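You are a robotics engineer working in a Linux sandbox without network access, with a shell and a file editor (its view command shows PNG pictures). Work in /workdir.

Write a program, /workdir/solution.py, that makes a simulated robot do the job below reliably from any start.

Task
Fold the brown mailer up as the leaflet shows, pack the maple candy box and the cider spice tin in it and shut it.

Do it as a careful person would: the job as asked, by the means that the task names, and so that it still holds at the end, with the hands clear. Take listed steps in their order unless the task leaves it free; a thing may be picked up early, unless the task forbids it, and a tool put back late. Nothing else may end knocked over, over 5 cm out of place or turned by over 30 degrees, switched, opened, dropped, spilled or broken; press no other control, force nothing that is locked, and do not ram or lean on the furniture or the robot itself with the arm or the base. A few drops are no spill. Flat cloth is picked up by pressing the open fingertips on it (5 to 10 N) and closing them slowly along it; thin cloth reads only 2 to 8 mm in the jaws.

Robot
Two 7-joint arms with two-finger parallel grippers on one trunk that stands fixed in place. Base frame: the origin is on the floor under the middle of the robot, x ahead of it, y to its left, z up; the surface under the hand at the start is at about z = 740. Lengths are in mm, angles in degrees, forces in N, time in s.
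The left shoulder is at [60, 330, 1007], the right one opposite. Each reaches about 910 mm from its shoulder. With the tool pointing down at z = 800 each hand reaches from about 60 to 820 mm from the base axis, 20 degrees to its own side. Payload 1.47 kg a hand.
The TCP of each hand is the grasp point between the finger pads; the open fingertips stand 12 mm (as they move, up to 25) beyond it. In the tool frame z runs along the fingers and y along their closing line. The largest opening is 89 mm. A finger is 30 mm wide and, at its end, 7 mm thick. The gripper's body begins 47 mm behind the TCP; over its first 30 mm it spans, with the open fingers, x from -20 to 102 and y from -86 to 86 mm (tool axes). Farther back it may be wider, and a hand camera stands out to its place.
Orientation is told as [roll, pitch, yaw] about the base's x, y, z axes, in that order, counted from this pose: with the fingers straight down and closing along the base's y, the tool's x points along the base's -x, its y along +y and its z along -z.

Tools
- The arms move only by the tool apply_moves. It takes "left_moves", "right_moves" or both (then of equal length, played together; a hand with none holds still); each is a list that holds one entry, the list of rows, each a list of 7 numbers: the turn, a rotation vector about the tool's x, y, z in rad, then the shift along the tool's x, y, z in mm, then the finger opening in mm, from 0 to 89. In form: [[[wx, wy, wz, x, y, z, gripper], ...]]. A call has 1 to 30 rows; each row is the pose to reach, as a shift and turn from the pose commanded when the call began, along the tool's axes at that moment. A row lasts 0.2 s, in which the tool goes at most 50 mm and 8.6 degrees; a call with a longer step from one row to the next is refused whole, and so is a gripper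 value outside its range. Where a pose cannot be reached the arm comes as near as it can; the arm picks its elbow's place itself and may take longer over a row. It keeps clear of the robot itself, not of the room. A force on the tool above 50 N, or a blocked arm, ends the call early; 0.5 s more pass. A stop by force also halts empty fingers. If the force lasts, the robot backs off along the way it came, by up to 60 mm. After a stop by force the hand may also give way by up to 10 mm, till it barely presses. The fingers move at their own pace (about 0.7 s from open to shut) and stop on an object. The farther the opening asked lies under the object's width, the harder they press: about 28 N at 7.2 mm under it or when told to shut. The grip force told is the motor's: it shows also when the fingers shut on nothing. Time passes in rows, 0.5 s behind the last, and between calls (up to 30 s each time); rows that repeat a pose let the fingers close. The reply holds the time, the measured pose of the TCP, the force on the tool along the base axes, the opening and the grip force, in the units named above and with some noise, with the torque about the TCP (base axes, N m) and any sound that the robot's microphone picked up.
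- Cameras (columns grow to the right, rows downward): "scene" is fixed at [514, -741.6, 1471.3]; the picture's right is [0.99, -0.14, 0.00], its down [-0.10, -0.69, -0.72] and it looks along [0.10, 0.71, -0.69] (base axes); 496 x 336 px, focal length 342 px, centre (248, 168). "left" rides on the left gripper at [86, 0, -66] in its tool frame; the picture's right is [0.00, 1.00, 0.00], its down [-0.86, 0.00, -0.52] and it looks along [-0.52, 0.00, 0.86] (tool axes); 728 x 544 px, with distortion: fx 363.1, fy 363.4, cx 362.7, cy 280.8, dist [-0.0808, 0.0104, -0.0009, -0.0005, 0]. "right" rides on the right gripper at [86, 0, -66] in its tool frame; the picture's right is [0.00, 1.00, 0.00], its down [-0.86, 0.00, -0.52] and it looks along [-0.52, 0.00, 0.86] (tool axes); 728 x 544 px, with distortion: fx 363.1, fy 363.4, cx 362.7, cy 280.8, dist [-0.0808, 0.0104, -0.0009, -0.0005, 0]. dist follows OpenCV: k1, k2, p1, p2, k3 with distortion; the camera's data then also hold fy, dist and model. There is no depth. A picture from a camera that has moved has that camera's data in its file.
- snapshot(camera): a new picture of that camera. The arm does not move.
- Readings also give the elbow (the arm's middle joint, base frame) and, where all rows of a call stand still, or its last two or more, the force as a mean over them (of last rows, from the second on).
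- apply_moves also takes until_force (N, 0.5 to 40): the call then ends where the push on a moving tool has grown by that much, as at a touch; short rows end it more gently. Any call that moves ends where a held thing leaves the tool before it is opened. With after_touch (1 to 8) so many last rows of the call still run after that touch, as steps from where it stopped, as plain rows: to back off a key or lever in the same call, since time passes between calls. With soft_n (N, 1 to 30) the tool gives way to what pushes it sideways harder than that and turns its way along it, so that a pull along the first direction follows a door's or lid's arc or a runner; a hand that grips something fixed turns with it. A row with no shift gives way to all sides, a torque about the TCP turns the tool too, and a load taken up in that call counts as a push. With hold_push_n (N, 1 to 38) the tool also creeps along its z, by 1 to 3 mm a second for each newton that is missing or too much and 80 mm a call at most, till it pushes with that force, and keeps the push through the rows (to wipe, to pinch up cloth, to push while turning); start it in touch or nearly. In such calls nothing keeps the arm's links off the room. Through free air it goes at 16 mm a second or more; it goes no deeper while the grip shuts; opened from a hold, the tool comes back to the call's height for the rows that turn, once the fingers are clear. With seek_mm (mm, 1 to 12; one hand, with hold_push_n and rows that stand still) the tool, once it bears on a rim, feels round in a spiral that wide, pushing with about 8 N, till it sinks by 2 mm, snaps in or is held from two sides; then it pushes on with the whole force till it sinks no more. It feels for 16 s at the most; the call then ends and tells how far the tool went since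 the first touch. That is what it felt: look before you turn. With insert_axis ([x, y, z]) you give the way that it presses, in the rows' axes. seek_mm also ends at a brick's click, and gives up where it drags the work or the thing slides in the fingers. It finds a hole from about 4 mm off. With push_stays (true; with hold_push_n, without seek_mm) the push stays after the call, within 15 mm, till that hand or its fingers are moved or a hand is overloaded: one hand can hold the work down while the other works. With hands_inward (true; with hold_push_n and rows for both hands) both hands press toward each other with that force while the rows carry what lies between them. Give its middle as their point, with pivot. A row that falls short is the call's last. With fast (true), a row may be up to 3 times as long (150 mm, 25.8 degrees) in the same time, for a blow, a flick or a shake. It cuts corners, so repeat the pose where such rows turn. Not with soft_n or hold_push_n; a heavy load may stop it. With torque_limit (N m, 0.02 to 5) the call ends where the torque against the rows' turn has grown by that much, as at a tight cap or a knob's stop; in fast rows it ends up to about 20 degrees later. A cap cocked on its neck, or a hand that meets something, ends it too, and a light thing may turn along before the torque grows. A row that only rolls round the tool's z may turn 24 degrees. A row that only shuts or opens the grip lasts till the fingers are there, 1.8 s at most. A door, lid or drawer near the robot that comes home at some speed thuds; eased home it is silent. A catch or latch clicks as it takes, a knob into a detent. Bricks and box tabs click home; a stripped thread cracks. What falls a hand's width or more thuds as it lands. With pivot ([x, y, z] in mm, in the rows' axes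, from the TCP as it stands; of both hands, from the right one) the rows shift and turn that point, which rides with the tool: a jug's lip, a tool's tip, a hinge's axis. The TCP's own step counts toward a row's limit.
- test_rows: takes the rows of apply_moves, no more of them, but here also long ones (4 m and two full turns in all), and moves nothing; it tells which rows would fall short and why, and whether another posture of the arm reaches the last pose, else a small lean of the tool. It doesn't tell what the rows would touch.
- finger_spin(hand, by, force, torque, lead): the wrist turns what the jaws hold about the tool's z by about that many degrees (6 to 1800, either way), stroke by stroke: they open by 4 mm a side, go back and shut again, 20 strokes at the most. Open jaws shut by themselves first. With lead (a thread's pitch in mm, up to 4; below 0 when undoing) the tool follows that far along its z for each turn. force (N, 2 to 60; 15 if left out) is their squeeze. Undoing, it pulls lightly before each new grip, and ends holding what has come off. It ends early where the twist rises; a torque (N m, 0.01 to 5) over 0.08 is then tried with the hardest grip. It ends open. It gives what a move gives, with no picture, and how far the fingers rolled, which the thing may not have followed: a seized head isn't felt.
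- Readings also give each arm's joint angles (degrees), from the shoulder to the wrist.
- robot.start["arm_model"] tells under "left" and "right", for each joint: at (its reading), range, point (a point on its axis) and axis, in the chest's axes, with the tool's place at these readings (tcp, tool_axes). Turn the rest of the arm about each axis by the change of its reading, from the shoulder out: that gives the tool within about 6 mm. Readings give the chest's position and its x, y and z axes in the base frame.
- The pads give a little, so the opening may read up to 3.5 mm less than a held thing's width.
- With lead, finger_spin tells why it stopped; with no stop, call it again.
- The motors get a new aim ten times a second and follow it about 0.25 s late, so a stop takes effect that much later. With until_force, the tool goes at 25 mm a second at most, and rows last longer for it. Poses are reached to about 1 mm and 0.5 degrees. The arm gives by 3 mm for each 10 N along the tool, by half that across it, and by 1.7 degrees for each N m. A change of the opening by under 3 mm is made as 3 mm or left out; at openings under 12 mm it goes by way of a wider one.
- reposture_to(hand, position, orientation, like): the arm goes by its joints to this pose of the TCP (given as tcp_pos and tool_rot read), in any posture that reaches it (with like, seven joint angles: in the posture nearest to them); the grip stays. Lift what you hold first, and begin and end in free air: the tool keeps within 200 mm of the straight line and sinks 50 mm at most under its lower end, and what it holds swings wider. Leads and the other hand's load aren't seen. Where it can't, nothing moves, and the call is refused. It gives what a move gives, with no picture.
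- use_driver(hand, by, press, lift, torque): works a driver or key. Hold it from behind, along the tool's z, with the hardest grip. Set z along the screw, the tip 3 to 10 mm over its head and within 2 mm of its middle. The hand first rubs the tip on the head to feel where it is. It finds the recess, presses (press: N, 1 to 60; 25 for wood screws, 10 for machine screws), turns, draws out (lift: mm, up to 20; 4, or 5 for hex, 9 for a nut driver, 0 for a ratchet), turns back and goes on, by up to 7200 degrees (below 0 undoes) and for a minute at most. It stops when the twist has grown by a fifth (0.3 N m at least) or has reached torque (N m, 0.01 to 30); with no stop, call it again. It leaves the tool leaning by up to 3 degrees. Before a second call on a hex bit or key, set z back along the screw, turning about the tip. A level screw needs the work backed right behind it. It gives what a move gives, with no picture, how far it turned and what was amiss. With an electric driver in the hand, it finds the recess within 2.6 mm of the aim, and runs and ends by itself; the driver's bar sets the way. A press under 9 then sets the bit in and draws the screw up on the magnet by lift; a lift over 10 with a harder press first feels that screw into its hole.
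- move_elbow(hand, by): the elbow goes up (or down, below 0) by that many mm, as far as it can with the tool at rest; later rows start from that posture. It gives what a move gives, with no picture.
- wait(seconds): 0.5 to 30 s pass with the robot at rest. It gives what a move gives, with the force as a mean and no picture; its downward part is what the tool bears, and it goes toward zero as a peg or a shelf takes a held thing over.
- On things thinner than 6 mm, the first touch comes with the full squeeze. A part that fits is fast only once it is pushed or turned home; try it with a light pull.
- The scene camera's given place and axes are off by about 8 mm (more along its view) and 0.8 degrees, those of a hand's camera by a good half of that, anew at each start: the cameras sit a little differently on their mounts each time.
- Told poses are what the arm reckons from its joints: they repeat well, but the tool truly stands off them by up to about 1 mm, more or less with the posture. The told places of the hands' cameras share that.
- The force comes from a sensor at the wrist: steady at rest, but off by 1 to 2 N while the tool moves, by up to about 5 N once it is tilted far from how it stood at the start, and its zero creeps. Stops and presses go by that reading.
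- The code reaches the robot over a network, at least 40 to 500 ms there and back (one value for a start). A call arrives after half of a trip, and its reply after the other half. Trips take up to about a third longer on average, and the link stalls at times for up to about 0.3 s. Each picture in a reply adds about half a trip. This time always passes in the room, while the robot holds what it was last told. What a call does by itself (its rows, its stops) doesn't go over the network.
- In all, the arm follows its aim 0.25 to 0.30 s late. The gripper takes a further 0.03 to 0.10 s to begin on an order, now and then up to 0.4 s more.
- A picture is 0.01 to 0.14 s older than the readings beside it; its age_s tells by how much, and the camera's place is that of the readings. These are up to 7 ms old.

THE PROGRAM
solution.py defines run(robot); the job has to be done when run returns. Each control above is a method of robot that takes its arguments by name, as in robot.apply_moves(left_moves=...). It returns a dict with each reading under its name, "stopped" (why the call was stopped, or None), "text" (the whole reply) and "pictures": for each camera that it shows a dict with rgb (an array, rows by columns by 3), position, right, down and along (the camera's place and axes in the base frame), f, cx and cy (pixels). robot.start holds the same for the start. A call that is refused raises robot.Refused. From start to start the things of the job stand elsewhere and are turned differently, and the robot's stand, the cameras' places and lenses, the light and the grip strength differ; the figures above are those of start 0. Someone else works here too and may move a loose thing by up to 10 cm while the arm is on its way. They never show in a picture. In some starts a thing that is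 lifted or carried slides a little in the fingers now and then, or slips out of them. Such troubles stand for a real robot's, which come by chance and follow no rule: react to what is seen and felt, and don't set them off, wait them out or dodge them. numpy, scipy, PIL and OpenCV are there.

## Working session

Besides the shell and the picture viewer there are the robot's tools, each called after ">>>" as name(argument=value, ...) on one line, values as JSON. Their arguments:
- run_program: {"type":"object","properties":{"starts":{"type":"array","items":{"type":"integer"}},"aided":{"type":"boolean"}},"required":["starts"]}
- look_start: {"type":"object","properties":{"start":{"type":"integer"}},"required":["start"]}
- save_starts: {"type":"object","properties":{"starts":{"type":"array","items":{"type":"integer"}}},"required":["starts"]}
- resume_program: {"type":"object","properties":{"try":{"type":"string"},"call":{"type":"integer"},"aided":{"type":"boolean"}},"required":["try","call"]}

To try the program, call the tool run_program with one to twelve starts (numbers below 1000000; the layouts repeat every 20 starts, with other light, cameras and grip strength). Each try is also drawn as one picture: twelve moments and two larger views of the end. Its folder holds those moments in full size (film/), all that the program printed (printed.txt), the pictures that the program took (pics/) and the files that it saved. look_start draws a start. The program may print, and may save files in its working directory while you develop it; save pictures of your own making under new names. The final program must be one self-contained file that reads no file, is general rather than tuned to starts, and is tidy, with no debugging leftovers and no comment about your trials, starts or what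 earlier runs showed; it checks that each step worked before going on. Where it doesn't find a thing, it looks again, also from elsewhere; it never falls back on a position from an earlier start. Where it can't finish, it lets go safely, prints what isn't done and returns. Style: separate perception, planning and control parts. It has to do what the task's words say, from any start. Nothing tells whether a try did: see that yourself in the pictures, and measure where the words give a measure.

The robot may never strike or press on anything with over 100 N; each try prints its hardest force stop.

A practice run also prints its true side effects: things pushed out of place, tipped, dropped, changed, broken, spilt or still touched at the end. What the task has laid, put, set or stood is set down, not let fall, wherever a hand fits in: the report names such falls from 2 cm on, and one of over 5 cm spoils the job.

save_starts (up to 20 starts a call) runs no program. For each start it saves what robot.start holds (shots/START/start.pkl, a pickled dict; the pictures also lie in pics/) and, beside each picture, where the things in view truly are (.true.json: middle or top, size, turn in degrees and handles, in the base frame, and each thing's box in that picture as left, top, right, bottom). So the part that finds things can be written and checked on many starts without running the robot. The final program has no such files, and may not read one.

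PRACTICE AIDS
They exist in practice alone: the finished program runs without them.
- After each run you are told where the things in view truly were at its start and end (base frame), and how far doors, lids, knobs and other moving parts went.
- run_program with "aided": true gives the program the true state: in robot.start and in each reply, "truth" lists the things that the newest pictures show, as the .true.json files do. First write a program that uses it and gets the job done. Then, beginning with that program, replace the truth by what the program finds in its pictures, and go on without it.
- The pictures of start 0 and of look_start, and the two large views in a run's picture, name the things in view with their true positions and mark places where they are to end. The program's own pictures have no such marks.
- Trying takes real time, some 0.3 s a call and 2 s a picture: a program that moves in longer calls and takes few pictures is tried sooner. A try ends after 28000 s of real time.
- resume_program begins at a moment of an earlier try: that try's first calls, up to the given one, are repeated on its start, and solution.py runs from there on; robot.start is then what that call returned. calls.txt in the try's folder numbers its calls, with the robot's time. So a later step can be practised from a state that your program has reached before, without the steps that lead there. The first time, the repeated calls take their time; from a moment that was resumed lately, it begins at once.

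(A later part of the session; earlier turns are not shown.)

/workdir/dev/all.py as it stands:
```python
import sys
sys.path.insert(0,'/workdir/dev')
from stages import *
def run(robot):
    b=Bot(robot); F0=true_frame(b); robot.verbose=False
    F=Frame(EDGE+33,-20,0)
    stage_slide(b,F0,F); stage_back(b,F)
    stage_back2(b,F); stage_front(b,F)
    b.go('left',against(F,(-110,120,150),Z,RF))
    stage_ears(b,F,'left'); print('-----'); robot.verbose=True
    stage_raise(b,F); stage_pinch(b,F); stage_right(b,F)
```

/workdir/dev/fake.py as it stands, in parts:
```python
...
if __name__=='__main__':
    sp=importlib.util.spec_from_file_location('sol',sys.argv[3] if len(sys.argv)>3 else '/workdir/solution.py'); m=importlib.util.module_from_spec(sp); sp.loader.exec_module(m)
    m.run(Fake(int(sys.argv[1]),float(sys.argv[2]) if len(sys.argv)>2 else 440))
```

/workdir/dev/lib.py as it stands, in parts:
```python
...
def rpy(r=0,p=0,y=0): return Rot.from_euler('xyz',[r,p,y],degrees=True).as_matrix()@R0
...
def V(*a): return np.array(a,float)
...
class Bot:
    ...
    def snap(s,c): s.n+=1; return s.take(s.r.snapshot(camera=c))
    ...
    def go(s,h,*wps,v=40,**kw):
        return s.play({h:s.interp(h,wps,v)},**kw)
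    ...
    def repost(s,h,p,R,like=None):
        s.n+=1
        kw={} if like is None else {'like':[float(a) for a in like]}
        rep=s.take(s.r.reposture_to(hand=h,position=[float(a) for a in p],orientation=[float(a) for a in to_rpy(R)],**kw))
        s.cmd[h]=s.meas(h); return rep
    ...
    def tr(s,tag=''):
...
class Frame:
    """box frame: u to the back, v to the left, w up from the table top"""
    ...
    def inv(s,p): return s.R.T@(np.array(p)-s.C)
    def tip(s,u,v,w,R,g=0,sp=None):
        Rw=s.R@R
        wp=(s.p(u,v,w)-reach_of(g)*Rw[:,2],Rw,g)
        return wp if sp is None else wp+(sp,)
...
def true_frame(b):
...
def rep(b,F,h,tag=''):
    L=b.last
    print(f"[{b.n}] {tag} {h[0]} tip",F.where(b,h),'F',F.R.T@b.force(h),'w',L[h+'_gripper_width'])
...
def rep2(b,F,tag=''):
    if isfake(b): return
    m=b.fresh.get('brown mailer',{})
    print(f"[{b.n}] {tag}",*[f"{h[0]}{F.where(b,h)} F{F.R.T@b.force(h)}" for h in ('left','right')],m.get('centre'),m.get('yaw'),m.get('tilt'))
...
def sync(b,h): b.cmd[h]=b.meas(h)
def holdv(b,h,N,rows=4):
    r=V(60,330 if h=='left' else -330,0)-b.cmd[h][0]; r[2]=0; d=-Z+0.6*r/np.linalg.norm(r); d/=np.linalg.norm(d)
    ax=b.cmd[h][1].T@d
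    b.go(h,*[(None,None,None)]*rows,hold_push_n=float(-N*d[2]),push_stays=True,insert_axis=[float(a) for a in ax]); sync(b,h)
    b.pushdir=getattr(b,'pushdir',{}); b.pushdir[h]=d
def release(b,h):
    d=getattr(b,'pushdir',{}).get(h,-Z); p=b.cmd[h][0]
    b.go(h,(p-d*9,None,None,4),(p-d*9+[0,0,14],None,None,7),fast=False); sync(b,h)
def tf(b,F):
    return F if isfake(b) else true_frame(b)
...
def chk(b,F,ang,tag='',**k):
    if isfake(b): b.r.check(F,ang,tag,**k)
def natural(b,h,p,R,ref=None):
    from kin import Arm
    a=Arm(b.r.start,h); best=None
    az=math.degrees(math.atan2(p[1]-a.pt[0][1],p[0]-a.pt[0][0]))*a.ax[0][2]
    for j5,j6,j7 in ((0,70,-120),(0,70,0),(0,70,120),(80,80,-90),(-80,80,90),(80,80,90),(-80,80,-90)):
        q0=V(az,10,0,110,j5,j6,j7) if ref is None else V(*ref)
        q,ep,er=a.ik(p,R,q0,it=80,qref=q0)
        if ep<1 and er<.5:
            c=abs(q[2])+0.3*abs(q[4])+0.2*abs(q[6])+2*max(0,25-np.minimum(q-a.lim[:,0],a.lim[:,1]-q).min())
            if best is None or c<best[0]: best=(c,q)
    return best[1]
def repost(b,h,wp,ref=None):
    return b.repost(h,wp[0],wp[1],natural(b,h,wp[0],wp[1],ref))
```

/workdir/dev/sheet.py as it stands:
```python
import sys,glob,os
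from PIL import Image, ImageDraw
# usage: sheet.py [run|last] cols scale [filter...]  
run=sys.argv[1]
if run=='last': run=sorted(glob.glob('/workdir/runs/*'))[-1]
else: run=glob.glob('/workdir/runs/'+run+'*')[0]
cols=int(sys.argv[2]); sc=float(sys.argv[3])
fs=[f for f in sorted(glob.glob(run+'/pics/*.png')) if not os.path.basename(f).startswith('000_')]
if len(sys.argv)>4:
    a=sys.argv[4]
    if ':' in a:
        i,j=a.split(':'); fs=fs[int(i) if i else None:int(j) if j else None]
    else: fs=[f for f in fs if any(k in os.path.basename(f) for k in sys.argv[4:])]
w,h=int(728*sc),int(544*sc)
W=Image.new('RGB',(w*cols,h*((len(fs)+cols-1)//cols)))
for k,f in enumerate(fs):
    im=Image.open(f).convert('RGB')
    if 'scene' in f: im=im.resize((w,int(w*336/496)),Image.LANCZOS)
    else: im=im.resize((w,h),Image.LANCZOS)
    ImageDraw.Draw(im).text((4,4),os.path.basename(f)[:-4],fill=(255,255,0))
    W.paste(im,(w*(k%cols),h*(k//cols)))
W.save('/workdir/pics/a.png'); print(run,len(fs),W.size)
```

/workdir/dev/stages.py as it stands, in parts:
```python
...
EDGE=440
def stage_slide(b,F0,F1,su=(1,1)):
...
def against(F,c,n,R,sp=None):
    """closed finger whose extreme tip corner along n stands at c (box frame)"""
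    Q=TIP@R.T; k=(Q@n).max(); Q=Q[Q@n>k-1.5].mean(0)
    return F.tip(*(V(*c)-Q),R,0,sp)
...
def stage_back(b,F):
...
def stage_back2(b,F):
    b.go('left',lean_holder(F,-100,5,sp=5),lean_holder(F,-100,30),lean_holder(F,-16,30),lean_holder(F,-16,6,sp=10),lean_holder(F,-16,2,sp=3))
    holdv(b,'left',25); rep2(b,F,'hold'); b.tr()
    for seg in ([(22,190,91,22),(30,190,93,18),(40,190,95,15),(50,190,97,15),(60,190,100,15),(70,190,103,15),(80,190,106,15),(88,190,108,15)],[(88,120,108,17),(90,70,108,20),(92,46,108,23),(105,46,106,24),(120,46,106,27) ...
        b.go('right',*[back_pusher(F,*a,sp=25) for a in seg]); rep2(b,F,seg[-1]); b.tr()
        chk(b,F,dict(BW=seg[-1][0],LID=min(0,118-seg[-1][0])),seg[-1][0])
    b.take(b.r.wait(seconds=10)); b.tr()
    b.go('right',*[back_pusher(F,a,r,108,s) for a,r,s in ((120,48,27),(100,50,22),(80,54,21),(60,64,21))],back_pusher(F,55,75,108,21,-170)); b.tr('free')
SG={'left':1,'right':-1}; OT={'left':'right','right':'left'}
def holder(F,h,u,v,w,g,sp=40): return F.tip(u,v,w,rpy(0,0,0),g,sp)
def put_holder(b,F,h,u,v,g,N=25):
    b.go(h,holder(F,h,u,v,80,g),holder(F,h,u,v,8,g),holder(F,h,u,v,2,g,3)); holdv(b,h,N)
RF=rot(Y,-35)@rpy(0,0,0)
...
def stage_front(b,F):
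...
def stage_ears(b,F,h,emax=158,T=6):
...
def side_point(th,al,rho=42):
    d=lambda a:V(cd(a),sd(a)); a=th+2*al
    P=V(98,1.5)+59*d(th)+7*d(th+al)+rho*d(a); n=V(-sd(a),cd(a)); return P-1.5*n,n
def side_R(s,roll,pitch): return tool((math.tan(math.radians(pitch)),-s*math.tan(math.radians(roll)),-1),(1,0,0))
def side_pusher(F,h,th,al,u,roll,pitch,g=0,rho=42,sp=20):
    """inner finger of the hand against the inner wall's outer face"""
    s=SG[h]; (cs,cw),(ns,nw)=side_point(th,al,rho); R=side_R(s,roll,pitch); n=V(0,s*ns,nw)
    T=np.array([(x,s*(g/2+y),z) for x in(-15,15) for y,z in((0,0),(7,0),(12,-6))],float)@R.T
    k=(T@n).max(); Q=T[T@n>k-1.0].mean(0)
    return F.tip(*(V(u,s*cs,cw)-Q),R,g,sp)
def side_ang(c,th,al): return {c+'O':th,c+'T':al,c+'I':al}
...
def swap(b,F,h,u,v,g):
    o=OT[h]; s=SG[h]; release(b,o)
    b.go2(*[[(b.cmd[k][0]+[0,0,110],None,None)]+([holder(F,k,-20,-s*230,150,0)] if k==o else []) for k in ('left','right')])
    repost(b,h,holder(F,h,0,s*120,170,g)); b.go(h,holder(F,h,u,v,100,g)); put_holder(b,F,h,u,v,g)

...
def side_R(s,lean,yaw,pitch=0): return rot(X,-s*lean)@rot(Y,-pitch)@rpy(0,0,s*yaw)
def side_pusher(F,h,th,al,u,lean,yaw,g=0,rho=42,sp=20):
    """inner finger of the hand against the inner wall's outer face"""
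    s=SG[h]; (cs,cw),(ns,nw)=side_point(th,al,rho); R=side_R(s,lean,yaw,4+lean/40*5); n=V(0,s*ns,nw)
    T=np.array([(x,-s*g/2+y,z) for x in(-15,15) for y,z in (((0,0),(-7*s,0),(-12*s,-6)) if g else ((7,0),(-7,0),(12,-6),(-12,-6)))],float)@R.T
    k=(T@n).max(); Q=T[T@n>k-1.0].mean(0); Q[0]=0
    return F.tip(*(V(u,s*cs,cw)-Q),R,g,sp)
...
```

>>> resume_program(try="022_start0", call=45, aided=true)

```text
start 0: the program ran to its end; ended at 201 s after 46 calls; force stops 0; side effects: gift box is still touched; gift box right front ear is still touched; gift box left front ear is still touched; gift box left back ear is still touched; gift box left side is still touched; picture: runs/024_start0/film.png
truly, at the start (base frame, mm): brown mailer middle [600.0, -109.0, 741.0], turned -91.0 degrees; maple candy box middle [568.0, 284.0, 748.0], turned -34.0 degrees; brown mailer inside top [604.0, -109.0, 743.0], turned -91.0 degrees; cider spice tin middle [582.0, -384.0, 748.0], turned -41.0 degrees; brown mailer right front ear middle [516.0, -226.0, 741.0], turned to -0.0 degrees (shut 90.0, open 0.0); brown mailer right inner wall middle [597.0, -302.0, 741.0], turned to 0.0 degrees (shut 90.0, open 0.0); brown mailer right wall top middle [597.0, -270.0, 741.0], turned to 0.0 degrees (shut 90.0, open 0.0); brown mailer right outer wall middle [598.0, -237.0, 741.0], turned to -0.0 degrees (shut 90.0, open 0.0); brown mailer front wall middle [517.0, -108.0, 741.0], turned to 0.0 degrees (shut 90.0, open 0.0); brown mailer right back ear middle [680.0, -229.0, 741.0], turned to 0.0 degrees (shut 90.0, open 0.0); brown mailer back wall middle [684.0, -111.0, 741.0], turned to -0.0 degrees (shut 90.0, open 0.0); brown mailer left front ear middle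 [520.0, 11.0, 741.0], turned to -0.0 degrees (shut 90.0, open 0.0); brown mailer right lid wing middle [764.0, -221.0, 741.0], turned to 0.0 degrees (shut 90.0, open 0.0); brown mailer left inner wall middle [604.0, 84.0, 741.0], turned to 0.0 degrees (shut 90.0, open 0.0); brown mailer left wall top middle [603.0, 52.0, 741.0], turned to 0.0 degrees (shut 90.0, open 0.0); brown mailer left outer wall middle [603.0, 19.0, 741.0], turned to -0.0 degrees (shut 90.0, open 0.0)
truly, at the end (base frame, mm): brown mailer middle [475.0, -18.0, 742.0], turned -91.0 degrees; maple candy box middle [568.0, 284.0, 748.0], turned -34.0 degrees; brown mailer inside top [479.0, -18.0, 743.0], turned -91.0 degrees; cider spice tin middle [582.0, -384.0, 748.0], turned -41.0 degrees; brown mailer right front ear middle [445.0, -113.0, 769.0], turned to 89.1 degrees (shut 90.0, open 0.0); brown mailer left front ear middle [447.0, 78.0, 769.0], turned to 89.1 degrees (shut 90.0, open 0.0); brown mailer left back ear middle [509.0, 77.0, 771.0], turned to 89.4 degrees (shut 90.0, open 0.0); brown mailer left outer wall middle [477.0, 110.0, 741.0], turned to 0.3 degrees (shut 90.0, open 0.0); brown mailer right back ear middle [508.0, -122.0, 772.0], turned to 67.7 degrees (shut 90.0, open 0.0); brown mailer right outer wall middle [474.0, -146.0, 744.0], turned to 3.8 degrees (shut 90.0, open 0.0); brown mailer left wall top middle [477.0, 143.0, 742.0], turned to 0.0 degrees (shut 90.0, open 0.0); brown mailer right wall top middle [473.0, -178.0, 748.0], turned to 28.7 degrees (shut 90.0, open 0.0); brown mailer right inner wall middle [473.0, -205.0, 766.0], turned to -0.2 degrees (shut 90.0, open 0.0); brown mailer left inner wall middle [478.0, 175.0, 742.0], turned to 0.0 degrees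 (shut 90.0, open 0.0); brown mailer right lid wing middle [538.0, -127.0, 854.0], turned to 0.0 degrees (shut 90.0, open 0.0); brown mailer front wall middle [423.0, -17.0, 771.0], turned to 92.5 degrees (shut 90.0, open 0.0)
truly, parts that move: brown mailer right front ear turns from 90 (shut) to 0 (open) degrees: -0 at the start, -0 to 163.6 on the way, 89.1 at the end; brown mailer right inner wall turns from 90 (shut) to 0 (open) degrees: 0 at the start, -0.2 to 0 on the way, -0.2 at the end; brown mailer right wall top turns from 90 (shut) to 0 (open) degrees: 0 at the start, 0 to 28.7 on the way, 28.7 at the end; brown mailer right outer wall turns from 90 (shut) to 0 (open) degrees: -0 at the start, -0 to 3.8 on the way, 3.8 at the end; brown mailer front wall turns from 90 (shut) to 0 (open) degrees: 0 at the start, 0 to 92.6 on the way, 92.5 at the end; brown mailer right back ear turns from 90 (shut) to 0 (open) degrees: 0 at the start, 0 to 156.9 on the way, 67.7 at the end; brown mailer back wall turns from 90 (shut) to 0 (open) degrees: -0 at the start, -0 to 85.8 on the way, 85.3 at the end; brown mailer left front ear turns from 90 (shut) to 0 (open) degrees: -0 at the start, -0 to 151.8 on the way, 89.1 at the end
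.6] F[-2.2  0.5  9.6] [474.0, -17.0, 741.0] -92.0 0
[15]  FW=91 BW=77 LFE=92 LBE=92 LW=1
frame [474.2 -17. ] -2.1
  NOTE 17 ['stopped in row 5 (right hand): the held thing left the tool']
[22] RBE l[ 1.8 93.5  6.5] F[ 1.6 -1.1 18. ] r[ 23.7 -64.2  38. ] F[-1.3  0.1  0.1] [472.0, -18.0, 742.0] -93.0 0
[22]  BW=84 LFE=91 LBE=90 RBE=157 LW=1
[23] free FW=93 LFE=91 LBE=90 RBE=82 LW=1
[26] RFE l[ 1.6 97.2  5.5] F[ 1.8  3.8 20.4] r[-23.9 -64.6  38. ] F[0.4 0.3 0.5] [476.0, -14.0, 742.0] -91.0 0
[26]  FW=92 BW=86 LFE=90 RFE=164 LBE=91 RBE=82 LW=1
[27] free FW=92 BW=86 LFE=90 LBE=91 RBE=67 LW=1
ue -26.443060843795557
[30] under r tip [ -51.2 -214.6  -24.1] F [-0.3  0.4  0.2] w 0.0
[31] (60, 6, -8, 32, 90) l[ 2.6 94.6  5.6] F[ 2.7 -0.5 18.4] r[  -7.4 -159.1   89.9] F[-0.5  0.3  0.1] [485.0, -16.0, 742.0] -85.0 0
[31]  FW=92 BW=85 LFE=90 RFE=86 LBE=93 RO=4 RT=29 LW=1
[32] (88, 6, -8, 8, 90) l[ 2.1 94.7  5.6] F[ 1.9 -0.7 18.8] r[  -7.7 -109.4  106.6] F[-0.2  0.2  0.1] [484.0, -17.0, 742.0] -86.0 0
[32]  FW=92 BW=85 LFE=90 RFE=86 LBE=92 RBE=68 RO=4 LW=1
[33] (88, 6, -8, 0, 0) l[ 1.6 94.3  5.5] F[ 2.  -1.  17.7] r[  -8.  -107.6  102.3] F[ 0.1 -0.2 -0.1] [480.0, -17.0, 742.0] -88.0 0
[33]  FW=92 BW=85 LFE=90 RFE=86 LBE=91 RBE=68 RO=4 LW=1
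[34] (90, 45, -6, 0, 0) l[ 1.3 94.3  5.4] F[ 1.6 -0.6 18.7] r[ -4.8 -52.7  68.4] F[-0.1  0.1  0.2] [479.0, -18.0, 742.0] -89.0 0
[34]  FW=92 BW=85 LFE=89 RFE=86 LBE=90 RBE=68 LID=-1 LW=1
[35] (45, 56) r tip [ -2.7 -83.4  68.3] F [-0.2  0.1  0. ] w 56.0
[35]  FW=92 BW=85 LFE=89 RFE=86 LBE=90 RBE=68 RO=4 LW=1
[36] (52, 55) r tip [ -3.1 -80.2  57.4] F [-0.3  0.2  0.2] w 56.0
[36]  FW=92 LFE=89 RFE=86 LBE=90 RBE=68 RO=4 RT=29 LW=1
[37] (60, 49) r tip [ -2.8 -80.4  45.1] F [-0.4  0.2  0.1] w 49.6
[37]  FW=92 LFE=89 RFE=86 LBE=90 RBE=68 RO=4 RT=29 LW=1
[38] (68, 41) r tip [ -3.3 -82.7  35.1] F [-0.2  0.2  0.1] w 40.4
[38]  FW=92 LFE=89 RFE=86 LBE=90 RBE=68 RO=4 RT=29 LW=1
[39] (75, 32) r tip [ -3.3 -85.7  28.1] F [-0.2  0.1  0. ] w 31.6
[39]  FW=92 LFE=89 RFE=87 LBE=90 RBE=68 RO=4 RT=29
[40] (82, 22) r tip [ -2.9 -90.8  21.8] F [-0.3  0.1  0. ] w 22.4
[40]  FW=92 LFE=89 RFE=88 LBE=90 RBE=68 RO=4 RT=29
[41] (87, 15) r tip [ -3.3 -93.8  19.8] F [-0.3  0.1  0.1] w 14.4
[41]  FW=92 LFE=89 RFE=88 LBE=90 RBE=68 RO=4 RT=29
[42] (90, 11) r tip [ -3.6 -95.7  19. ] F [-0.2  0.1  0. ] w 10.4
[42]  FW=92 LFE=89 RFE=88 LBE=89 RBE=68 RO=4 RT=29
[43] shut r tip [ -2.8 -96.5  19.3] F [-0.7 -2.   0.3] w 3.2
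[43]  FW=92 LFE=89 RFE=89 LBE=89 RBE=68 RO=4 RT=29
```

```bash
cd /workdir && head -24 runs/024_start0/printed.txt | cut -c1-170; python3 dev/sheet.py last 3 0.65 2:; sed -n '46,80p' runs/024_start0/calls.txt | tr '\n' ';'
```

```text
frame [475.  -17.8] -1.7
[4] raise l[71.8 71.9 44.6] F[ 6.9  4.3 -4.9] r[ 20.8 -39.    0.9] F[-7.1 -2.9 25.8] [470.0, -18.0, 743.0] -89.0 1
[4]  FW=71 BW=78 LFE=89 LBE=88 RO=1 LID=-5 LW=12
[5] free FW=71 BW=75 LBE=88 RO=1 LID=-1 LW=1
[7] raise l[-68.   69.3  46.7] F[-1.9  1.1 -0.3] r[ 21.5 -40.2 -19.2] F[2.2 0.7 9.1] [475.0, -17.0, 741.0] -92.0 0
[7]  FW=92 BW=71 LFE=88 LBE=88 LID=-1
[8] free FW=79 BW=71 LFE=88 LBE=88 LID=-1
[13] pinched l tip [ 0.3 95.8 22.6] F [0.4 1.  0. ] w 3.2
[13]  FW=79 BW=71 LFE=90 LBE=90 LW=1
[14] down l tip [ 2.5 93.5 13.9] F [-4.6  3.2 19.6] w 3.2
[14]  FW=89 BW=77 LFE=93 LBE=93 LW=1
[15] hold l[ 2.8 94.8 12.1] F[-1.3  2.8 19.6] r[ 19.2 -40.4 -19.6] F[-2.2  0.5  9.6] [474.0, -17.0, 741.0] -92.0 0
[15]  FW=91 BW=77 LFE=92 LBE=92 LW=1
frame [474.2 -17. ] -2.1
  NOTE 17 ['stopped in row 5 (right hand): the held thing left the tool']
[22] RBE l[ 1.8 93.5  6.5] F[ 1.6 -1.1 18. ] r[ 23.7 -64.2  38. ] F[-1.3  0.1  0.1] [472.0, -18.0, 742.0] -93.0 0
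[22]  BW=84 LFE=91 LBE=90 RBE=157 LW=1
[23] free FW=93 LFE=91 LBE=90 RBE=82 LW=1
[26] RFE l[ 1.6 97.2  5.5] F[ 1.8  3.8 20.4] r[-23.9 -64.6  38. ] F[0.4 0.3 0.5] [476.0, -14.0, 742.0] -91.0 0
[26]  FW=92 BW=86 LFE=90 RFE=164 LBE=91 RBE=82 LW=1
[27] free FW=92 BW=86 LFE=90 LBE=91 RBE=67 LW=1
ue -26.443060843795557
[30] under r tip [ -51.2 -214.6  -24.1] F [-0.3  0.4  0.2] w 0.0
[31] (60, 6, -8, 32, 90) l[ 2.6 94.6  5.6] F[ 2.7 -0.5 18.4] r[  -7.4 -159.1   89.9] F[-0.5  0.3  0.1] [485.0, -16.0, 742.0] -85.0 0
/workdir/runs/024_start0 5 (1419, 706)
46 117.4 s snapshot;47 117.5 s snapshot;48 120.8 s apply_moves;49 122.5 s apply_moves;50 125.7 s apply_moves;51 129.5 s apply_moves;52 131.1 s apply_moves;53 134.3 s apply_moves;54 135.6 s apply_moves;55 138.4 s reposture_to;56 140.2 s apply_moves;57 140.3 s snapshot;58 141.8 s apply_moves;59 143.6 s apply_moves;60 145.0 s apply_moves;61 145.1 s snapshot;62 147.2 s apply_moves;63 148.1 s apply_moves;64 151.1 s apply_moves;65 155.1 s reposture_to;66 157.2 s apply_moves;67 160.5 s apply_moves;68 162.7 s apply_moves;69 163.9 s apply_moves;70 165.4 s apply_moves;71 168.6 s apply_moves;72 170.8 s apply_moves;73 172.2 s apply_moves;74 177.3 s reposture_to;75 178.9 s apply_moves;76 182.6 s apply_moves;77 184.3 s apply_moves;78 188.0 s apply_moves;79 190.2 s apply_moves;80 191.8 s apply_moves;
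```

View /workdir/pics/a.png

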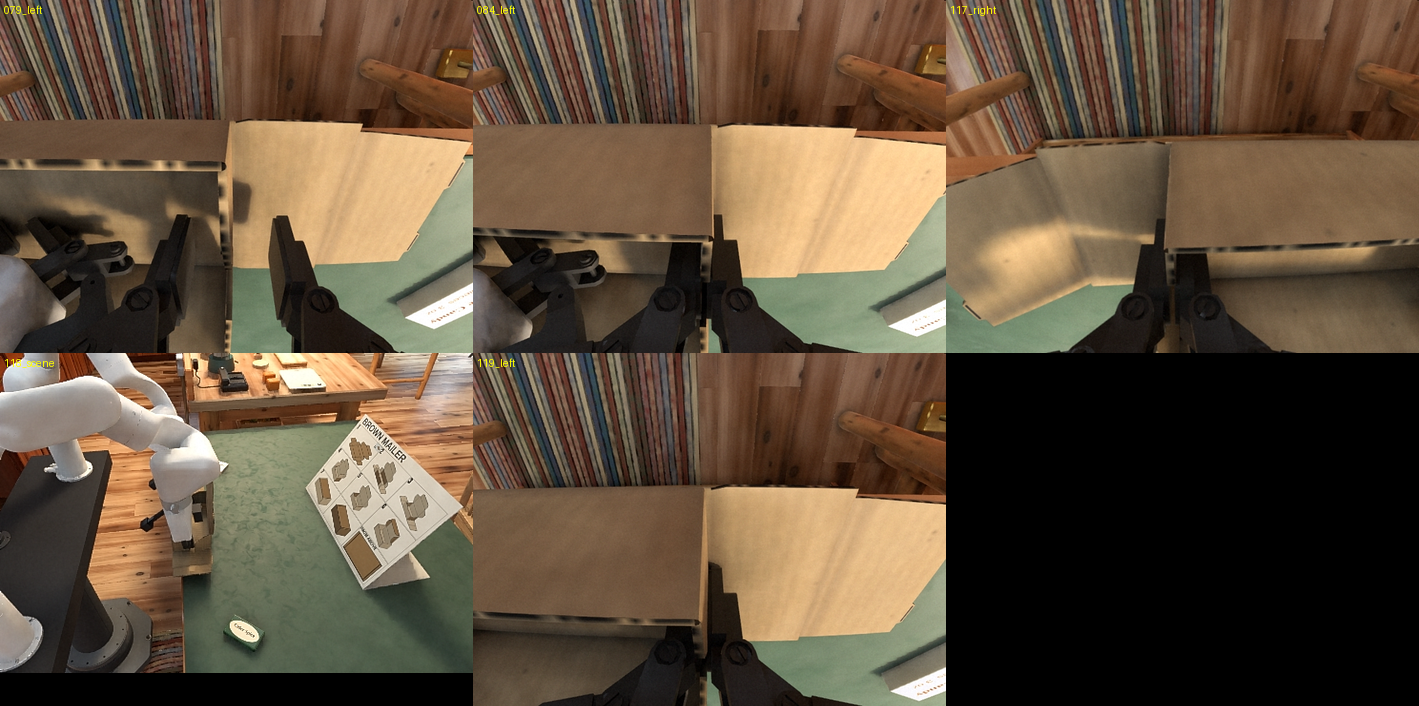

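```bash
cd /workdir
python3 - <<'EOF'
s=open('dev/lib.py').read()
s=s.replace("c=abs(q[2])+0.3*abs(q[4])","c=300*(q[5]<5)+abs(q[2])+0.3*abs(q[4])")
s=s.replace("(80,80,90),(-80,80,-90)):","(80,80,90),(-80,80,-90),(50,60,-130),(-50,60,-130)):")
open('dev/lib.py','w').write(s)
s=open('dev/stages.py').read()
s+='''
def stage_raise(b,F,h='right'):
    s=SG[h]; R=rpy(0,0,0); base=dict(BW=66,FW=70,LFE=88,LBE=88,RFE=88,RBE=88); v=s*62
    b.go(h,(b.cmd[h][0]+[0,0,110],None,None)); repost(b,h,F.tip(-20,s*190,260,R,0))
    b.go(h,F.tip(185,s*120,260,R,0),F.tip(185,v,230,R,0),F.tip(185,v,172,R,0)); chk(b,F,base,'behind')
    b.go(h,F.tip(72,v,185,R,0,20)); rep2(b,F,'raise'); b.tr(); chk(b,F,{**base,'BW':86},'pushed')
    b.go(h,F.tip(135,v,185,R,0,15),F.tip(135,v,240,R,0),F.tip(-40,v-s*0,240,R,0),F.tip(-105,v,130,R,0),F.tip(-105,v,42,R,0)); b.tr('free'); chk(b,F,{**base,'BW':75},'front')
    b.go(h,F.tip(-70,v,42,R,0,10)); rep2(b,F,'raise'); b.tr()
    b.go(h,F.tip(-95,v,42,R,0,8),F.tip(-95,v,100,R,0)); b.tr('free')
def stage_side(b,F,h,base):
    s=SG[h]; c='L' if s>0 else 'R'
    ue=F.inv(V(EDGE,F.p(0,s*215,0)[1],740))[0]; u0=ue-14; R=side_R(s,40,90,9); print('ue',ue)
    p=against(F,(u0,s*234,-8),Z,R)
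    b.go(h,F.tip(-30,s*170,130,rpy(0,0,s*45),0)); repost(b,h,(p[0]+[0,0,130],p[1]))
    b.go(h,(p[0]+[0,0,70],p[1],0),p,against(F,(u0,s*208,-8),Z,R)); rep(b,F,h,'under')
    for seg in ([(0,0,u0,40,90),(12,3,u0,40,90),(24,5,u0+8,40,90),(36,6,-28,40,90),(48,6,-18,38,90),(60,6,-12,32,90)],[(75,6,-10,22,90),(84,6,-10,14,85),(88,6,-10,8,70),(88,6,-10,5,50),(88,6,-10,3,25),(88,6,-10,0,0)],[(90,15,-6,0,0),(90,25,-6,0,0),(90,35,-6,0,0),(90,45,-6,0,0)]):
        b.go(h,*[side_pusher(F,h,*a) for a in seg]); rep2(b,F,seg[-1]); b.tr(); chk(b,F,{**base,**side_ang(c,*seg[-1][:2])},seg[-1])
ROLL=((45,107),(52,106),(60,104),(68,102),(75,101),(82,100.5),(87,100),(90,100))
def stage_roll(b,F,h,base,steps):
    s=SG[h]; c='L' if s>0 else 'R'
    for al,sb in steps:
        g=sb-side_point(90,al)[0][0]
        b.go(h,side_pusher(F,h,90,al,-4,0,0,g,sp=8),(None,None,None)); rep(b,F,h,(al,round(g))); b.tr(); chk(b,F,{**base,**side_ang(c,90,al)},al)
def stage_pinch(b,F):
    R=rpy(0,-4,0); release(b,'left')
    b.go('left',F.tip(0,50,72,R,30),F.tip(1,96,72,R,40),F.tip(1,96,18,R,40,20)); b.snap('left'); rep2(b,F,'over'); b.tr()
    b.go('left',F.tip(1,95,18,R,0),(None,None,None),(None,None,None),(None,None,None)); rep(b,F,'left','pinched'); b.tr()
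    b.go('left',F.tip(0,95,2,R,0,4)); rep(b,F,'left','down'); b.tr()
    holdv(b,'left',25); rep2(b,F,'hold'); b.tr(); b.snap('left')
def stage_right(b,F):
    base=dict(BW=75,FW=79,LFE=90,LBE=90,RFE=90,RBE=90)
    stage_raise(b,F); stage_side(b,F,'right',base); stage_roll(b,F,'right',base,ROLL[:2])
    stage_pinch(b,F); base.update(BW=90,FW=90); b.snap('right')
    stage_roll(b,F,'right',base,ROLL[2:])
    b.go('right',(None,None,0),(None,None,None),(None,None,None)); rep(b,F,'right','shut'); b.tr()
'''
open('dev/stages.py','w').write(s)
open('dev/all.py','w').write('''import sys
sys.path.insert(0,'/workdir/dev')
from stages import *
def run(robot):
    b=Bot(robot); F0=true_frame(b); robot.verbose=False
    F=Frame(EDGE+33,-20,0)
    stage_slide(b,F0,F); stage_back(b,F)
    stage_back2(b,F); stage_front(b,F)
    b.go('left',against(F,(-110,120,150),Z,RF))
    stage_ears(b,F,'left'); swap(b,F,'left',0,35,80); stage_ears(b,F,'right'); print('-----'); robot.verbose=True
    release(b,'left'); b.go('left',holder(F,'left',2,48,20,0),(None,None,None)); put_holder(b,F,'left',2,48,0)
    stage_right(b,F)
''')
open('solution.py','w').write('''import sys
sys.path.insert(0,'/workdir/dev')
from stages import *
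def run(robot):
    b=Bot(robot); b.snap('scene'); b.snap('right')
    b.grip['left']=80; b.grip['right']=0; F=Frame(472,-18,-1.8)
    release(b,'left'); b.go('left',holder(F,'left',2,48,20,0),(None,None,None)); put_holder(b,F,'left',2,48,0); F=tf(b,F)
    stage_right(b,F)
    b.snap('right'); b.snap('scene'); b.snap('left')
''')
EOF
python3 dev/fake.py 0 440 dev/all.py | sed -n '/-----/,$p' | sed 's/ l.pad-1\/FL:-1//' | grep -v '^\[' | cut -c1-190 | head -32
```

```text
-----
    #57 t=162 n=5 l: J7m34 low5pad-1 q[34,26,4,116,-3,38,-141] 
    #58 t=163 n=2 l: J7m33 low20pad-1 q[33,24,4,118,-2,38,-142] 
    #59 t=165 n=6 l: J7m32 low2pad-1 q[33,26,3,119,-3,35,-142] 
    #60 t=166 n=4 l: J7m33 low2pad-1 q[33,26,3,119,-3,35,-142] 
    #61 t=168 n=3 r: J4m49 low73knuckle1 q[-15,9,3,132,63,76,-51] 
    #62 repost right [21, -13, -4, 121, -1, 72, -162] err 0
    #63 t=173 n=10 r: J7m12 low172pad-1 q[24,38,-3,69,2,73,-158] 
      chk behind
    #64 t=175 n=6 r: J7m17 low174pad-1 q[29,15,-2,101,1,64,-153] gap37wrist/body
      chk pushed l.box/LID:1 r.bar1/TF:-1
    #65 t=180 n=19 r: J7m19 low185pad-1 q[35,3,4,144,0,33,-141] gap26wrist/body
      chk front
    #66 t=181 n=4 r: J7m31 low154box q[33,7,2,138,-1,34,-144] gap29body/body
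    #67 t=183 n=6 r: J7m32 low154box q[35,-4,3,140,0,44,-142] gap32body/body
ue -33.0
    #68 t=185 n=6 r: J7m37 low125pad-1 q[24,-6,-4,137,-1,50,-114] gap53body/body
    #69 repost right [-3, -11, -8, 153, 55, 51, -139] err 0
    #70 t=190 n=5 r: J7m8 low18body q[1,16,-4,149,83,42,-167] 
    #71 t=193 n=11 r: J7m11 low21knuckle1 q[8,-3,1,146,57,36,-125] 
      chk (60, 6, -12, 32, 90) r.pad-1/RI:-0
    #72 t=197 n=18 r: J7m25 low88pad-1 q[14,2,13,133,-4,41,-150] gap33body/cam
      chk (88, 6, -10, 0, 0) r.bar1/RI:-0
    #73 t=199 n=4 r: J7m28 low67pad-1 q[18,12,15,128,-9,37,-140] gap15wrist/body
      chk (90, 45, -6, 0, 0) r.pad-1/RI:-0
    #74 t=201 n=5 r: J7m30 low65pad-1 q[16,10,14,131,-7,36,-145] gap18body/knuckle1
      chk 45 r.pad1/RI:-0
    #75 t=202 n=3 r: J7m31 low56pad-1 q[16,11,14,131,-8,34,-143] gap16body/knuckle1
      chk 52 r.pad1/RI:0
    #76 t=204 n=5 l: J7m33 low5pad-1 q[33,24,4,117,-2,39,-142] gap13body/knuckle1
    #77 t=206 n=7 l: J7m30 low17pad-1 q[31,19,1,129,-5,30,-144] gap7knuckle-1/knuckle1
    #78 t=207 n=4 l: J7m31 low17pad-1 q[31,19,1,128,-5,30,-144] gap63body/knuckle1
```

```bash
cd /workdir && python3 - <<'EOF'
s=open('dev/stages.py').read()
s=s.replace("F.tip(0,50,72,R,30),F.tip(1,96,72,R,40)","F.tip(0,64,72,R,0),F.tip(1,96,72,R,40)")
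i=s.rindex("def stage_side(b,F,h,base):")
t=s[i:].replace("R=side_R(s,40,90,9)","R=side_R(s,40,99,9)").replace("(0,0,u0,40,90),(12,3,u0,40,90),(24,5,u0+8,40,90)","(0,0,u0,40,99),(12,3,u0,40,99),(24,5,u0+8,40,95)").replace("u0=ue-14","u0=ue-15")
open('dev/stages.py','w').write(s[:i]+t)
EOF
python3 dev/fake.py 0 440 dev/all.py | sed -n '/^ue/,$p' | sed 's/ l.pad-1\/FL:-1//' | grep -v '^\[' | cut -c1-150 | head -18
```

```text
ue -33.0
    #68 t=185 n=6 r: J7m37 low125pad-1 q[24,-6,-4,137,-1,50,-114] gap53body/body
    #69 repost right [-4, -9, -8, 151, 55, 51, -129] err 0
    #70 t=190 n=5 r: J7m18 low11knuckle1 q[0,16,-4,147,82,42,-156] 
    #71 t=193 n=11 r: J7m20 low19knuckle1 q[8,-2,2,146,57,36,-125] 
      chk (60, 6, -12, 32, 90) r.pad-1/RI:-0
    #72 t=197 n=18 r: J7m25 low88pad-1 q[14,2,14,133,-4,41,-150] gap33body/cam
      chk (88, 6, -10, 0, 0) r.bar1/RI:-0
    #73 t=199 n=4 r: J7m28 low67pad1 q[18,12,16,128,-9,38,-140] gap15wrist/body
      chk (90, 45, -6, 0, 0) r.pad1/RI:-0
    #74 t=201 n=5 r: J7m31 low65pad1 q[15,10,15,131,-8,36,-144] gap18body/knuckle1
      chk 45 r.pad1/RI:-0
    #75 t=202 n=3 r: J7m31 low56pad1 q[15,11,15,131,-9,34,-143] gap16body/knuckle1
      chk 52 r.pad1/RI:0
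    #76 t=204 n=5 l: J7m33 low5pad-1 q[33,24,4,117,-2,39,-142] gap13body/knuckle1
    #77 t=206 n=6 l: J7m30 low17pad-1 q[31,19,1,129,-5,30,-144] gap22body/knuckle1
    #78 t=207 n=4 l: J7m31 low17pad-1 q[31,19,1,128,-5,30,-144] gap63body/knuckle1
    #79 t=209 n=5 l: J7m32 low1pad-1 q[31,21,1,129,-5,27,-143] gap63body/knuckle1
```

>>> resume_program(try="022_start0", call=63, aided=true)

```text
start 0: the program ran to its end; ended at 222 s after 41 calls; force stops 0; side effects: gift box is still touched; gift box left front ear is still touched; gift box left back ear is still touched; gift box right side is still touched; gift box right inner is still touched; gift box left side is still touched; picture: runs/025_start0/film.png
truly, at the start (base frame, mm): brown mailer middle [600.0, -109.0, 741.0], turned -91.0 degrees; maple candy box middle [568.0, 284.0, 748.0], turned -34.0 degrees; brown mailer inside top [604.0, -109.0, 743.0], turned -91.0 degrees; cider spice tin middle [582.0, -384.0, 748.0], turned -41.0 degrees; brown mailer right front ear middle [516.0, -226.0, 741.0], turned to -0.0 degrees (shut 90.0, open 0.0); brown mailer right inner wall middle [597.0, -302.0, 741.0], turned to 0.0 degrees (shut 90.0, open 0.0); brown mailer right wall top middle [597.0, -270.0, 741.0], turned to 0.0 degrees (shut 90.0, open 0.0); brown mailer right outer wall middle [598.0, -237.0, 741.0], turned to -0.0 degrees (shut 90.0, open 0.0); brown mailer front wall middle [517.0, -108.0, 741.0], turned to 0.0 degrees (shut 90.0, open 0.0); brown mailer right back ear middle [680.0, -229.0, 741.0], turned to 0.0 degrees (shut 90.0, open 0.0); brown mailer back wall middle [684.0, -111.0, 741.0], turned to -0.0 degrees (shut 90.0, open 0.0); brown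 mailer left front ear middle [520.0, 11.0, 741.0], turned to -0.0 degrees (shut 90.0, open 0.0); brown mailer right lid wing middle [764.0, -221.0, 741.0], turned to 0.0 degrees (shut 90.0, open 0.0); brown mailer left inner wall middle [604.0, 84.0, 741.0], turned to 0.0 degrees (shut 90.0, open 0.0); brown mailer left wall top middle [603.0, 52.0, 741.0], turned to 0.0 degrees (shut 90.0, open 0.0); brown mailer left outer wall middle [603.0, 19.0, 741.0], turned to -0.0 degrees (shut 90.0, open 0.0)
truly, at the end (base frame, mm): brown mailer middle [467.0, -15.0, 742.0], turned -92.0 degrees; maple candy box middle [568.0, 284.0, 748.0], turned -34.0 degrees; brown mailer inside top [471.0, -16.0, 743.0], turned -92.0 degrees; cider spice tin middle [582.0, -384.0, 748.0], turned -41.0 degrees; brown mailer right inner wall middle [464.0, -107.0, 774.0], turned to 111.7 degrees (shut 90.0, open 0.0); brown mailer right outer wall middle [464.0, -114.0, 771.0], turned to 90.1 degrees (shut 90.0, open 0.0); brown mailer right wall top middle [464.0, -110.0, 802.0], turned to 68.4 degrees (shut 90.0, open 0.0); brown mailer right front ear middle [435.0, -110.0, 769.0], turned to 89.6 degrees (shut 90.0, open 0.0); brown mailer left front ear middle [441.0, 80.0, 769.0], turned to 90.7 degrees (shut 90.0, open 0.0); brown mailer left back ear middle [500.0, 78.0, 770.0], turned to 90.7 degrees (shut 90.0, open 0.0); brown mailer left outer wall middle [471.0, 113.0, 742.0], turned to 0.0 degrees (shut 90.0, open 0.0); brown mailer left wall top middle [472.0, 145.0, 742.0], turned to 0.0 degrees (shut 90.0, open 0.0); brown mailer right lid wing middle [517.0, -126.0, 853.0], turned to 0.0 degrees (shut 90.0, open 0.0); brown mailer left inner wall middle [473.0,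 178.0, 742.0], turned to 0.0 degrees (shut 90.0, open 0.0); brown mailer front wall middle [414.0, -14.0, 771.0], turned to 91.5 degrees (shut 90.0, open 0.0); brown mailer back wall middle [521.0, -17.0, 771.0], turned to 89.9 degrees (shut 90.0, open 0.0)
truly, parts that move: brown mailer right front ear turns from 90 (shut) to 0 (open) degrees: -0 at the start, -0 to 112.1 on the way, 89.6 at the end; brown mailer right inner wall turns from 90 (shut) to 0 (open) degrees: 0 at the start, 0 to 111.7 on the way, 111.7 at the end; brown mailer right wall top turns from 90 (shut) to 0 (open) degrees: 0 at the start, 0 to 74.9 on the way, 68.4 at the end; brown mailer right outer wall turns from 90 (shut) to 0 (open) degrees: -0 at the start, -0 to 93.8 on the way, 90.1 at the end; brown mailer front wall turns from 90 (shut) to 0 (open) degrees: 0 at the start, 0 to 91.5 on the way, 91.5 at the end; brown mailer right back ear turns from 90 (shut) to 0 (open) degrees: 0 at the start, 0 to 107.1 on the way, 89.6 at the end; brown mailer back wall turns from 90 (shut) to 0 (open) degrees: -0 at the start, -0 to 89.9 on the way, 89.9 at the end; brown mailer left front ear turns from 90 (shut) to 0 (open) degrees: -0 at the start, -0 to 90.8 on the way, 90.7 at the end
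14] free FW=79 BW=76 LFE=88 RFE=93 LBE=87 RBE=90 LID=1
ue -21.564563943218683
[17] under r tip [ -38.7 -215.9  -22.2] F [-0.3 -0.3 -0.1] w 0.0
[18] (60, 6, -12, 32, 90) l[ 7.7 44.8  3.9] F[-0.1 -0.2 24.4] r[ -11.4 -157.    90.4] F[-0.5 -0.8  0.2] [467.0, -15.0, 741.0] -92.0 0
[18]  FW=79 BW=76 LFE=88 RFE=93 LBE=87 RBE=90 RO=59 RT=7 RI=7 LID=1
[19] (88, 6, -10, 0, 0) l[ 7.7 44.8  3.9] F[ 0.3 -0.2 24.2] r[ -10.  -105.6  102.5] F[-0.2 -0.5 -0.2] [467.0, -15.0, 741.0] -92.0 0
[19]  FW=79 BW=76 LFE=88 RFE=93 LBE=87 RBE=90 RO=90 RT=5 RI=4 LID=1
[20] (90, 45, -6, 0, 0) l[ 7.7 44.9  3.8] F[ 0.8  1.  24.6] r[ -5.6 -51.6  68.9] F[-1.8 -5.6  5. ] [467.0, -15.0, 741.0] -92.0 0
[20]  FW=79 BW=76 LFE=88 RFE=112 LBE=87 RBE=107 RO=94 RT=65 RI=17 LID=1
[21] (45, 56) r tip [ -3.9 -82.   67.9] F [0.2 1.2 1.8] w 56.4
[21]  FW=79 BW=75 LFE=88 RFE=93 LBE=87 RBE=87 RO=81 RT=75 RI=22 LID=1
[22] (52, 55) r tip [ -3.7 -78.3  60.5] F [-1.9 -0.3  8.8] w 54.4
[22]  FW=79 BW=76 LFE=88 RFE=93 LBE=87 RBE=93 RO=84 RT=68 RI=36 LID=1
[25] over l[ 0.9 95.7 18. ] F[ 0.4 -0.5 -0.3] r[ -3.6 -78.2  60.1] F[-2.2 -0.1  8.4] [467.0, -15.0, 741.0] -92.0 0
[25]  FW=79 LFE=88 RFE=93 LBE=87 RBE=94 RO=85 RT=67 RI=36
[26] pinched l tip [ 1.7 94.7 17.6] F [ 0.6  0.5 -0.3] w 2.8
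[26]  FW=79 LFE=90 RFE=93 LBE=90 RBE=94 RO=85 RT=67 RI=36
[27] down l tip [ 1.7 94.   6.9] F [-1.4  0.8  7.2] w 3.2
[27]  LFE=91 RFE=93 LBE=91 RBE=90 RO=85 RT=69 RI=34
[28] hold l[ 1.8 94.2  5.7] F[ 1.7  0.4 21.9] r[ -3.3 -78.6  59.1] F[-0.9 -0.3  6.6] [467.0, -15.0, 741.0] -92.0 0
[28]  LFE=91 RFE=93 LBE=91 RBE=90 RO=85 RT=70 RI=34
[31] (60, 49) r tip [ -2.7 -85.4  51.4] F [ -3.1 -11.6  17.2] w 53.2
[31]  LFE=91 RFE=93 LBE=91 RBE=90 RO=90 RT=66 RI=49
  NOTE 32 ['stopped in row 3 (right hand): the held thing left the tool']
[33] (68, 41) r tip [ -4.3 -81.1  35. ] F [-0.8  1.5  0.8] w 39.6
[33]  FW=92 LFE=91 RFE=93 LBE=91 RBE=90 RO=90 RT=67 RI=68
[34] (75, 32) r tip [ -3.6 -84.5  28.2] F [0.8 1.4 1.3] w 32.0
[34]  FW=92 LFE=91 RFE=93 LBE=91 RBE=90 RO=90 RT=68 RI=80
[35] (82, 22) r tip [ -4.1 -89.2  22.1] F [-0.2  1.5  1.3] w 22.4
[35]  FW=92 LFE=91 RFE=93 LBE=91 RBE=90 RO=90 RT=68 RI=94
[36] (87, 15) r tip [ -3.7 -93.   19.9] F [-0.1 -1.9  2. ] w 14.0
[36]  LFE=91 RFE=92 LBE=91 RBE=90 RO=90 RT=69 RI=105
[37] (90, 11) r tip [ -3.7 -95.   19.6] F [ 0.2 -1.3  2.3] w 10.4
[37]  LFE=91 RFE=90 LBE=91 RBE=90 RO=90 RT=69 RI=110
[38] shut r tip [ -4.  -95.3  19.8] F [ 0.7 -1.6  2.4] w 9.2
[38]  LFE=91 RFE=90 LBE=91 RBE=90 RO=90 RT=68 RI=112
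```

```bash
cd /workdir
tail -8 runs/025_start0/calls.txt | tr '\n' ';'
cat > solution.py <<'EOF'
import sys
sys.path.insert(0,'/workdir/dev')
from stages import *
def run(robot):
    b=Bot(robot); b.snap('scene'); b.snap('right'); h='right'
    b.grip['left']=0; b.grip['right']=0; F=Frame(467,-15,-1.9); R=side_R(-1,0,0,4)
    b.go(h,*[(None,None,None)]*10,hold_push_n=30); rep(b,F,h,'push'); b.tr(); sync(b,h)
    b.go(h,*[(None,None,None)]*10,hold_push_n=38); rep(b,F,h,'push'); b.tr(); sync(b,h)
    b.go(h,(None,None,13),(None,None,None)); sync(b,h); rep(b,F,h,'g13'); b.tr()
    b.go(h,(None,None,18),(None,None,None)); rep(b,F,h,'g18'); b.tr()
    b.go(h,(None,None,26),(None,None,None)); rep(b,F,h,'g26'); b.tr(); b.snap('right')
EOF
```

```text
97 216.8 s apply_moves;98 217.8 s apply_moves;99 218.8 s apply_moves;100 219.9 s apply_moves;101 221.3 s apply_moves;102 221.4 s snapshot;103 221.5 s snapshot;104 221.7 s snapshot;
```

>>> resume_program(try="025_start0", call=101, aided=true)

```text
start 0: the program ran to its end; ended at 231 s after 8 calls; force stops 0; side effects: gift box is still touched; gift box left front ear is still touched; gift box left back ear is still touched; gift box right inner is still touched; gift box left side is still touched; picture: runs/026_start0/film.png
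truly, at the start (base frame, mm): brown mailer middle [600.0, -109.0, 741.0], turned -91.0 degrees; maple candy box middle [568.0, 284.0, 748.0], turned -34.0 degrees; brown mailer inside top [604.0, -109.0, 743.0], turned -91.0 degrees; cider spice tin middle [582.0, -384.0, 748.0], turned -41.0 degrees; brown mailer right front ear middle [516.0, -226.0, 741.0], turned to -0.0 degrees (shut 90.0, open 0.0); brown mailer right inner wall middle [597.0, -302.0, 741.0], turned to 0.0 degrees (shut 90.0, open 0.0); brown mailer right wall top middle [597.0, -270.0, 741.0], turned to 0.0 degrees (shut 90.0, open 0.0); brown mailer right outer wall middle [598.0, -237.0, 741.0], turned to -0.0 degrees (shut 90.0, open 0.0); brown mailer front wall middle [517.0, -108.0, 741.0], turned to 0.0 degrees (shut 90.0, open 0.0); brown mailer right back ear middle [680.0, -229.0, 741.0], turned to 0.0 degrees (shut 90.0, open 0.0); brown mailer back wall middle [684.0, -111.0, 741.0], turned to -0.0 degrees (shut 90.0, open 0.0); brown mailer left front ear middle [520.0, 11.0, 741.0], turned to -0.0 degrees (shut 90.0, open 0.0); brown mailer right lid wing middle [764.0, -221.0, 741.0], turned to 0.0 degrees (shut 90.0, open 0.0); brown mailer left inner wall middle [604.0, 84.0, 741.0], turned to 0.0 degrees (shut 90.0, open 0.0); brown mailer left wall top middle [603.0, 52.0, 741.0], turned to 0.0 degrees (shut 90.0, open 0.0); brown mailer left outer wall middle [603.0, 19.0, 741.0], turned to -0.0 degrees (shut 90.0, open 0.0)
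truly, at the end (base frame, mm): brown mailer middle [467.0, -15.0, 742.0], turned -92.0 degrees; maple candy box middle [568.0, 284.0, 748.0], turned -34.0 degrees; brown mailer inside top [471.0, -15.0, 743.0], turned -92.0 degrees; cider spice tin middle [582.0, -384.0, 748.0], turned -41.0 degrees; brown mailer right outer wall middle [464.0, -114.0, 771.0], turned to 89.4 degrees (shut 90.0, open 0.0); brown mailer right inner wall middle [465.0, -103.0, 775.0], turned to 106.5 degrees (shut 90.0, open 0.0); brown mailer right front ear middle [435.0, -110.0, 769.0], turned to 89.5 degrees (shut 90.0, open 0.0); brown mailer left front ear middle [440.0, 80.0, 769.0], turned to 90.7 degrees (shut 90.0, open 0.0); brown mailer left back ear middle [500.0, 78.0, 770.0], turned to 90.7 degrees (shut 90.0, open 0.0); brown mailer right back ear middle [495.0, -111.0, 770.0], turned to 89.6 degrees (shut 90.0, open 0.0); brown mailer right wall top middle [464.0, -111.0, 802.0], turned to 64.6 degrees (shut 90.0, open 0.0); brown mailer left outer wall middle [471.0, 113.0, 742.0], turned to 0.1 degrees (shut 90.0, open 0.0); brown mailer right lid wing middle [517.0, -125.0, 853.0], turned to 0.0 degrees (shut 90.0, open 0.0); brown mailer left inner wall middle [473.0, 178.0, 742.0], turned to 0.0 degrees (shut 90.0, open 0.0); brown mailer front wall middle [414.0, -14.0, 771.0], turned to 91.5 degrees (shut 90.0, open 0.0); brown mailer back wall middle [521.0, -17.0, 771.0], turned to 90.0 degrees (shut 90.0, open 0.0)
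truly, parts that move: brown mailer right front ear turns from 90 (shut) to 0 (open) degrees: -0 at the start, -0 to 112.1 on the way, 89.5 at the end; brown mailer right inner wall turns from 90 (shut) to 0 (open) degrees: 0 at the start, 0 to 111.6 on the way, 106.5 at the end; brown mailer right wall top turns from 90 (shut) to 0 (open) degrees: 0 at the start, 0 to 74.9 on the way, 64.6 at the end; brown mailer right outer wall turns from 90 (shut) to 0 (open) degrees: -0 at the start, -0 to 93.8 on the way, 89.4 at the end; brown mailer front wall turns from 90 (shut) to 0 (open) degrees: 0 at the start, 0 to 91.5 on the way, 91.5 at the end; brown mailer right back ear turns from 90 (shut) to 0 (open) degrees: 0 at the start, 0 to 107.1 on the way, 89.6 at the end; brown mailer back wall turns from 90 (shut) to 0 (open) degrees: -0 at the start, -0 to 90 on the way, 90 at the end; brown mailer left front ear turns from 90 (shut) to 0 (open) degrees: -0 at the start, -0 to 90.8 on the way, 90.7 at the end
[3] push r tip [ -0.2 -95.8  11.2] F [-6.8 -9.1 24.9] w 9.2
[3]  FW=91 BW=90 LFE=91 RFE=90 LBE=91 RBE=90 RO=90 RT=69 RI=111
[4] push r tip [  1.6 -95.5   5.1] F [ -9.7 -10.7  36.3] w 9.2
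[4]  FW=91 BW=90 LFE=91 RFE=90 LBE=91 RBE=90 RO=90 RT=70 RI=111
[5] g13 r tip [  1.2 -95.    5.1] F [0.  1.7 1. ] w 13.6
[5]  FW=92 BW=90 LFE=91 RFE=90 LBE=91 RBE=90 RO=90 RT=67 RI=110
[6] g18 r tip [  1.1 -95.1   5. ] F [ 0.3 -0.2  2.4] w 17.6
[6]  FW=92 BW=90 LFE=91 RFE=90 LBE=91 RBE=90 RO=90 RT=66 RI=109
[7] g26 r tip [  1.4 -95.2   4.9] F [-0.5 -0.5  2.9] w 25.6
[7]  FW=92 BW=90 LFE=91 RFE=90 LBE=91 RBE=90 RO=90 RT=65 RI=106
```

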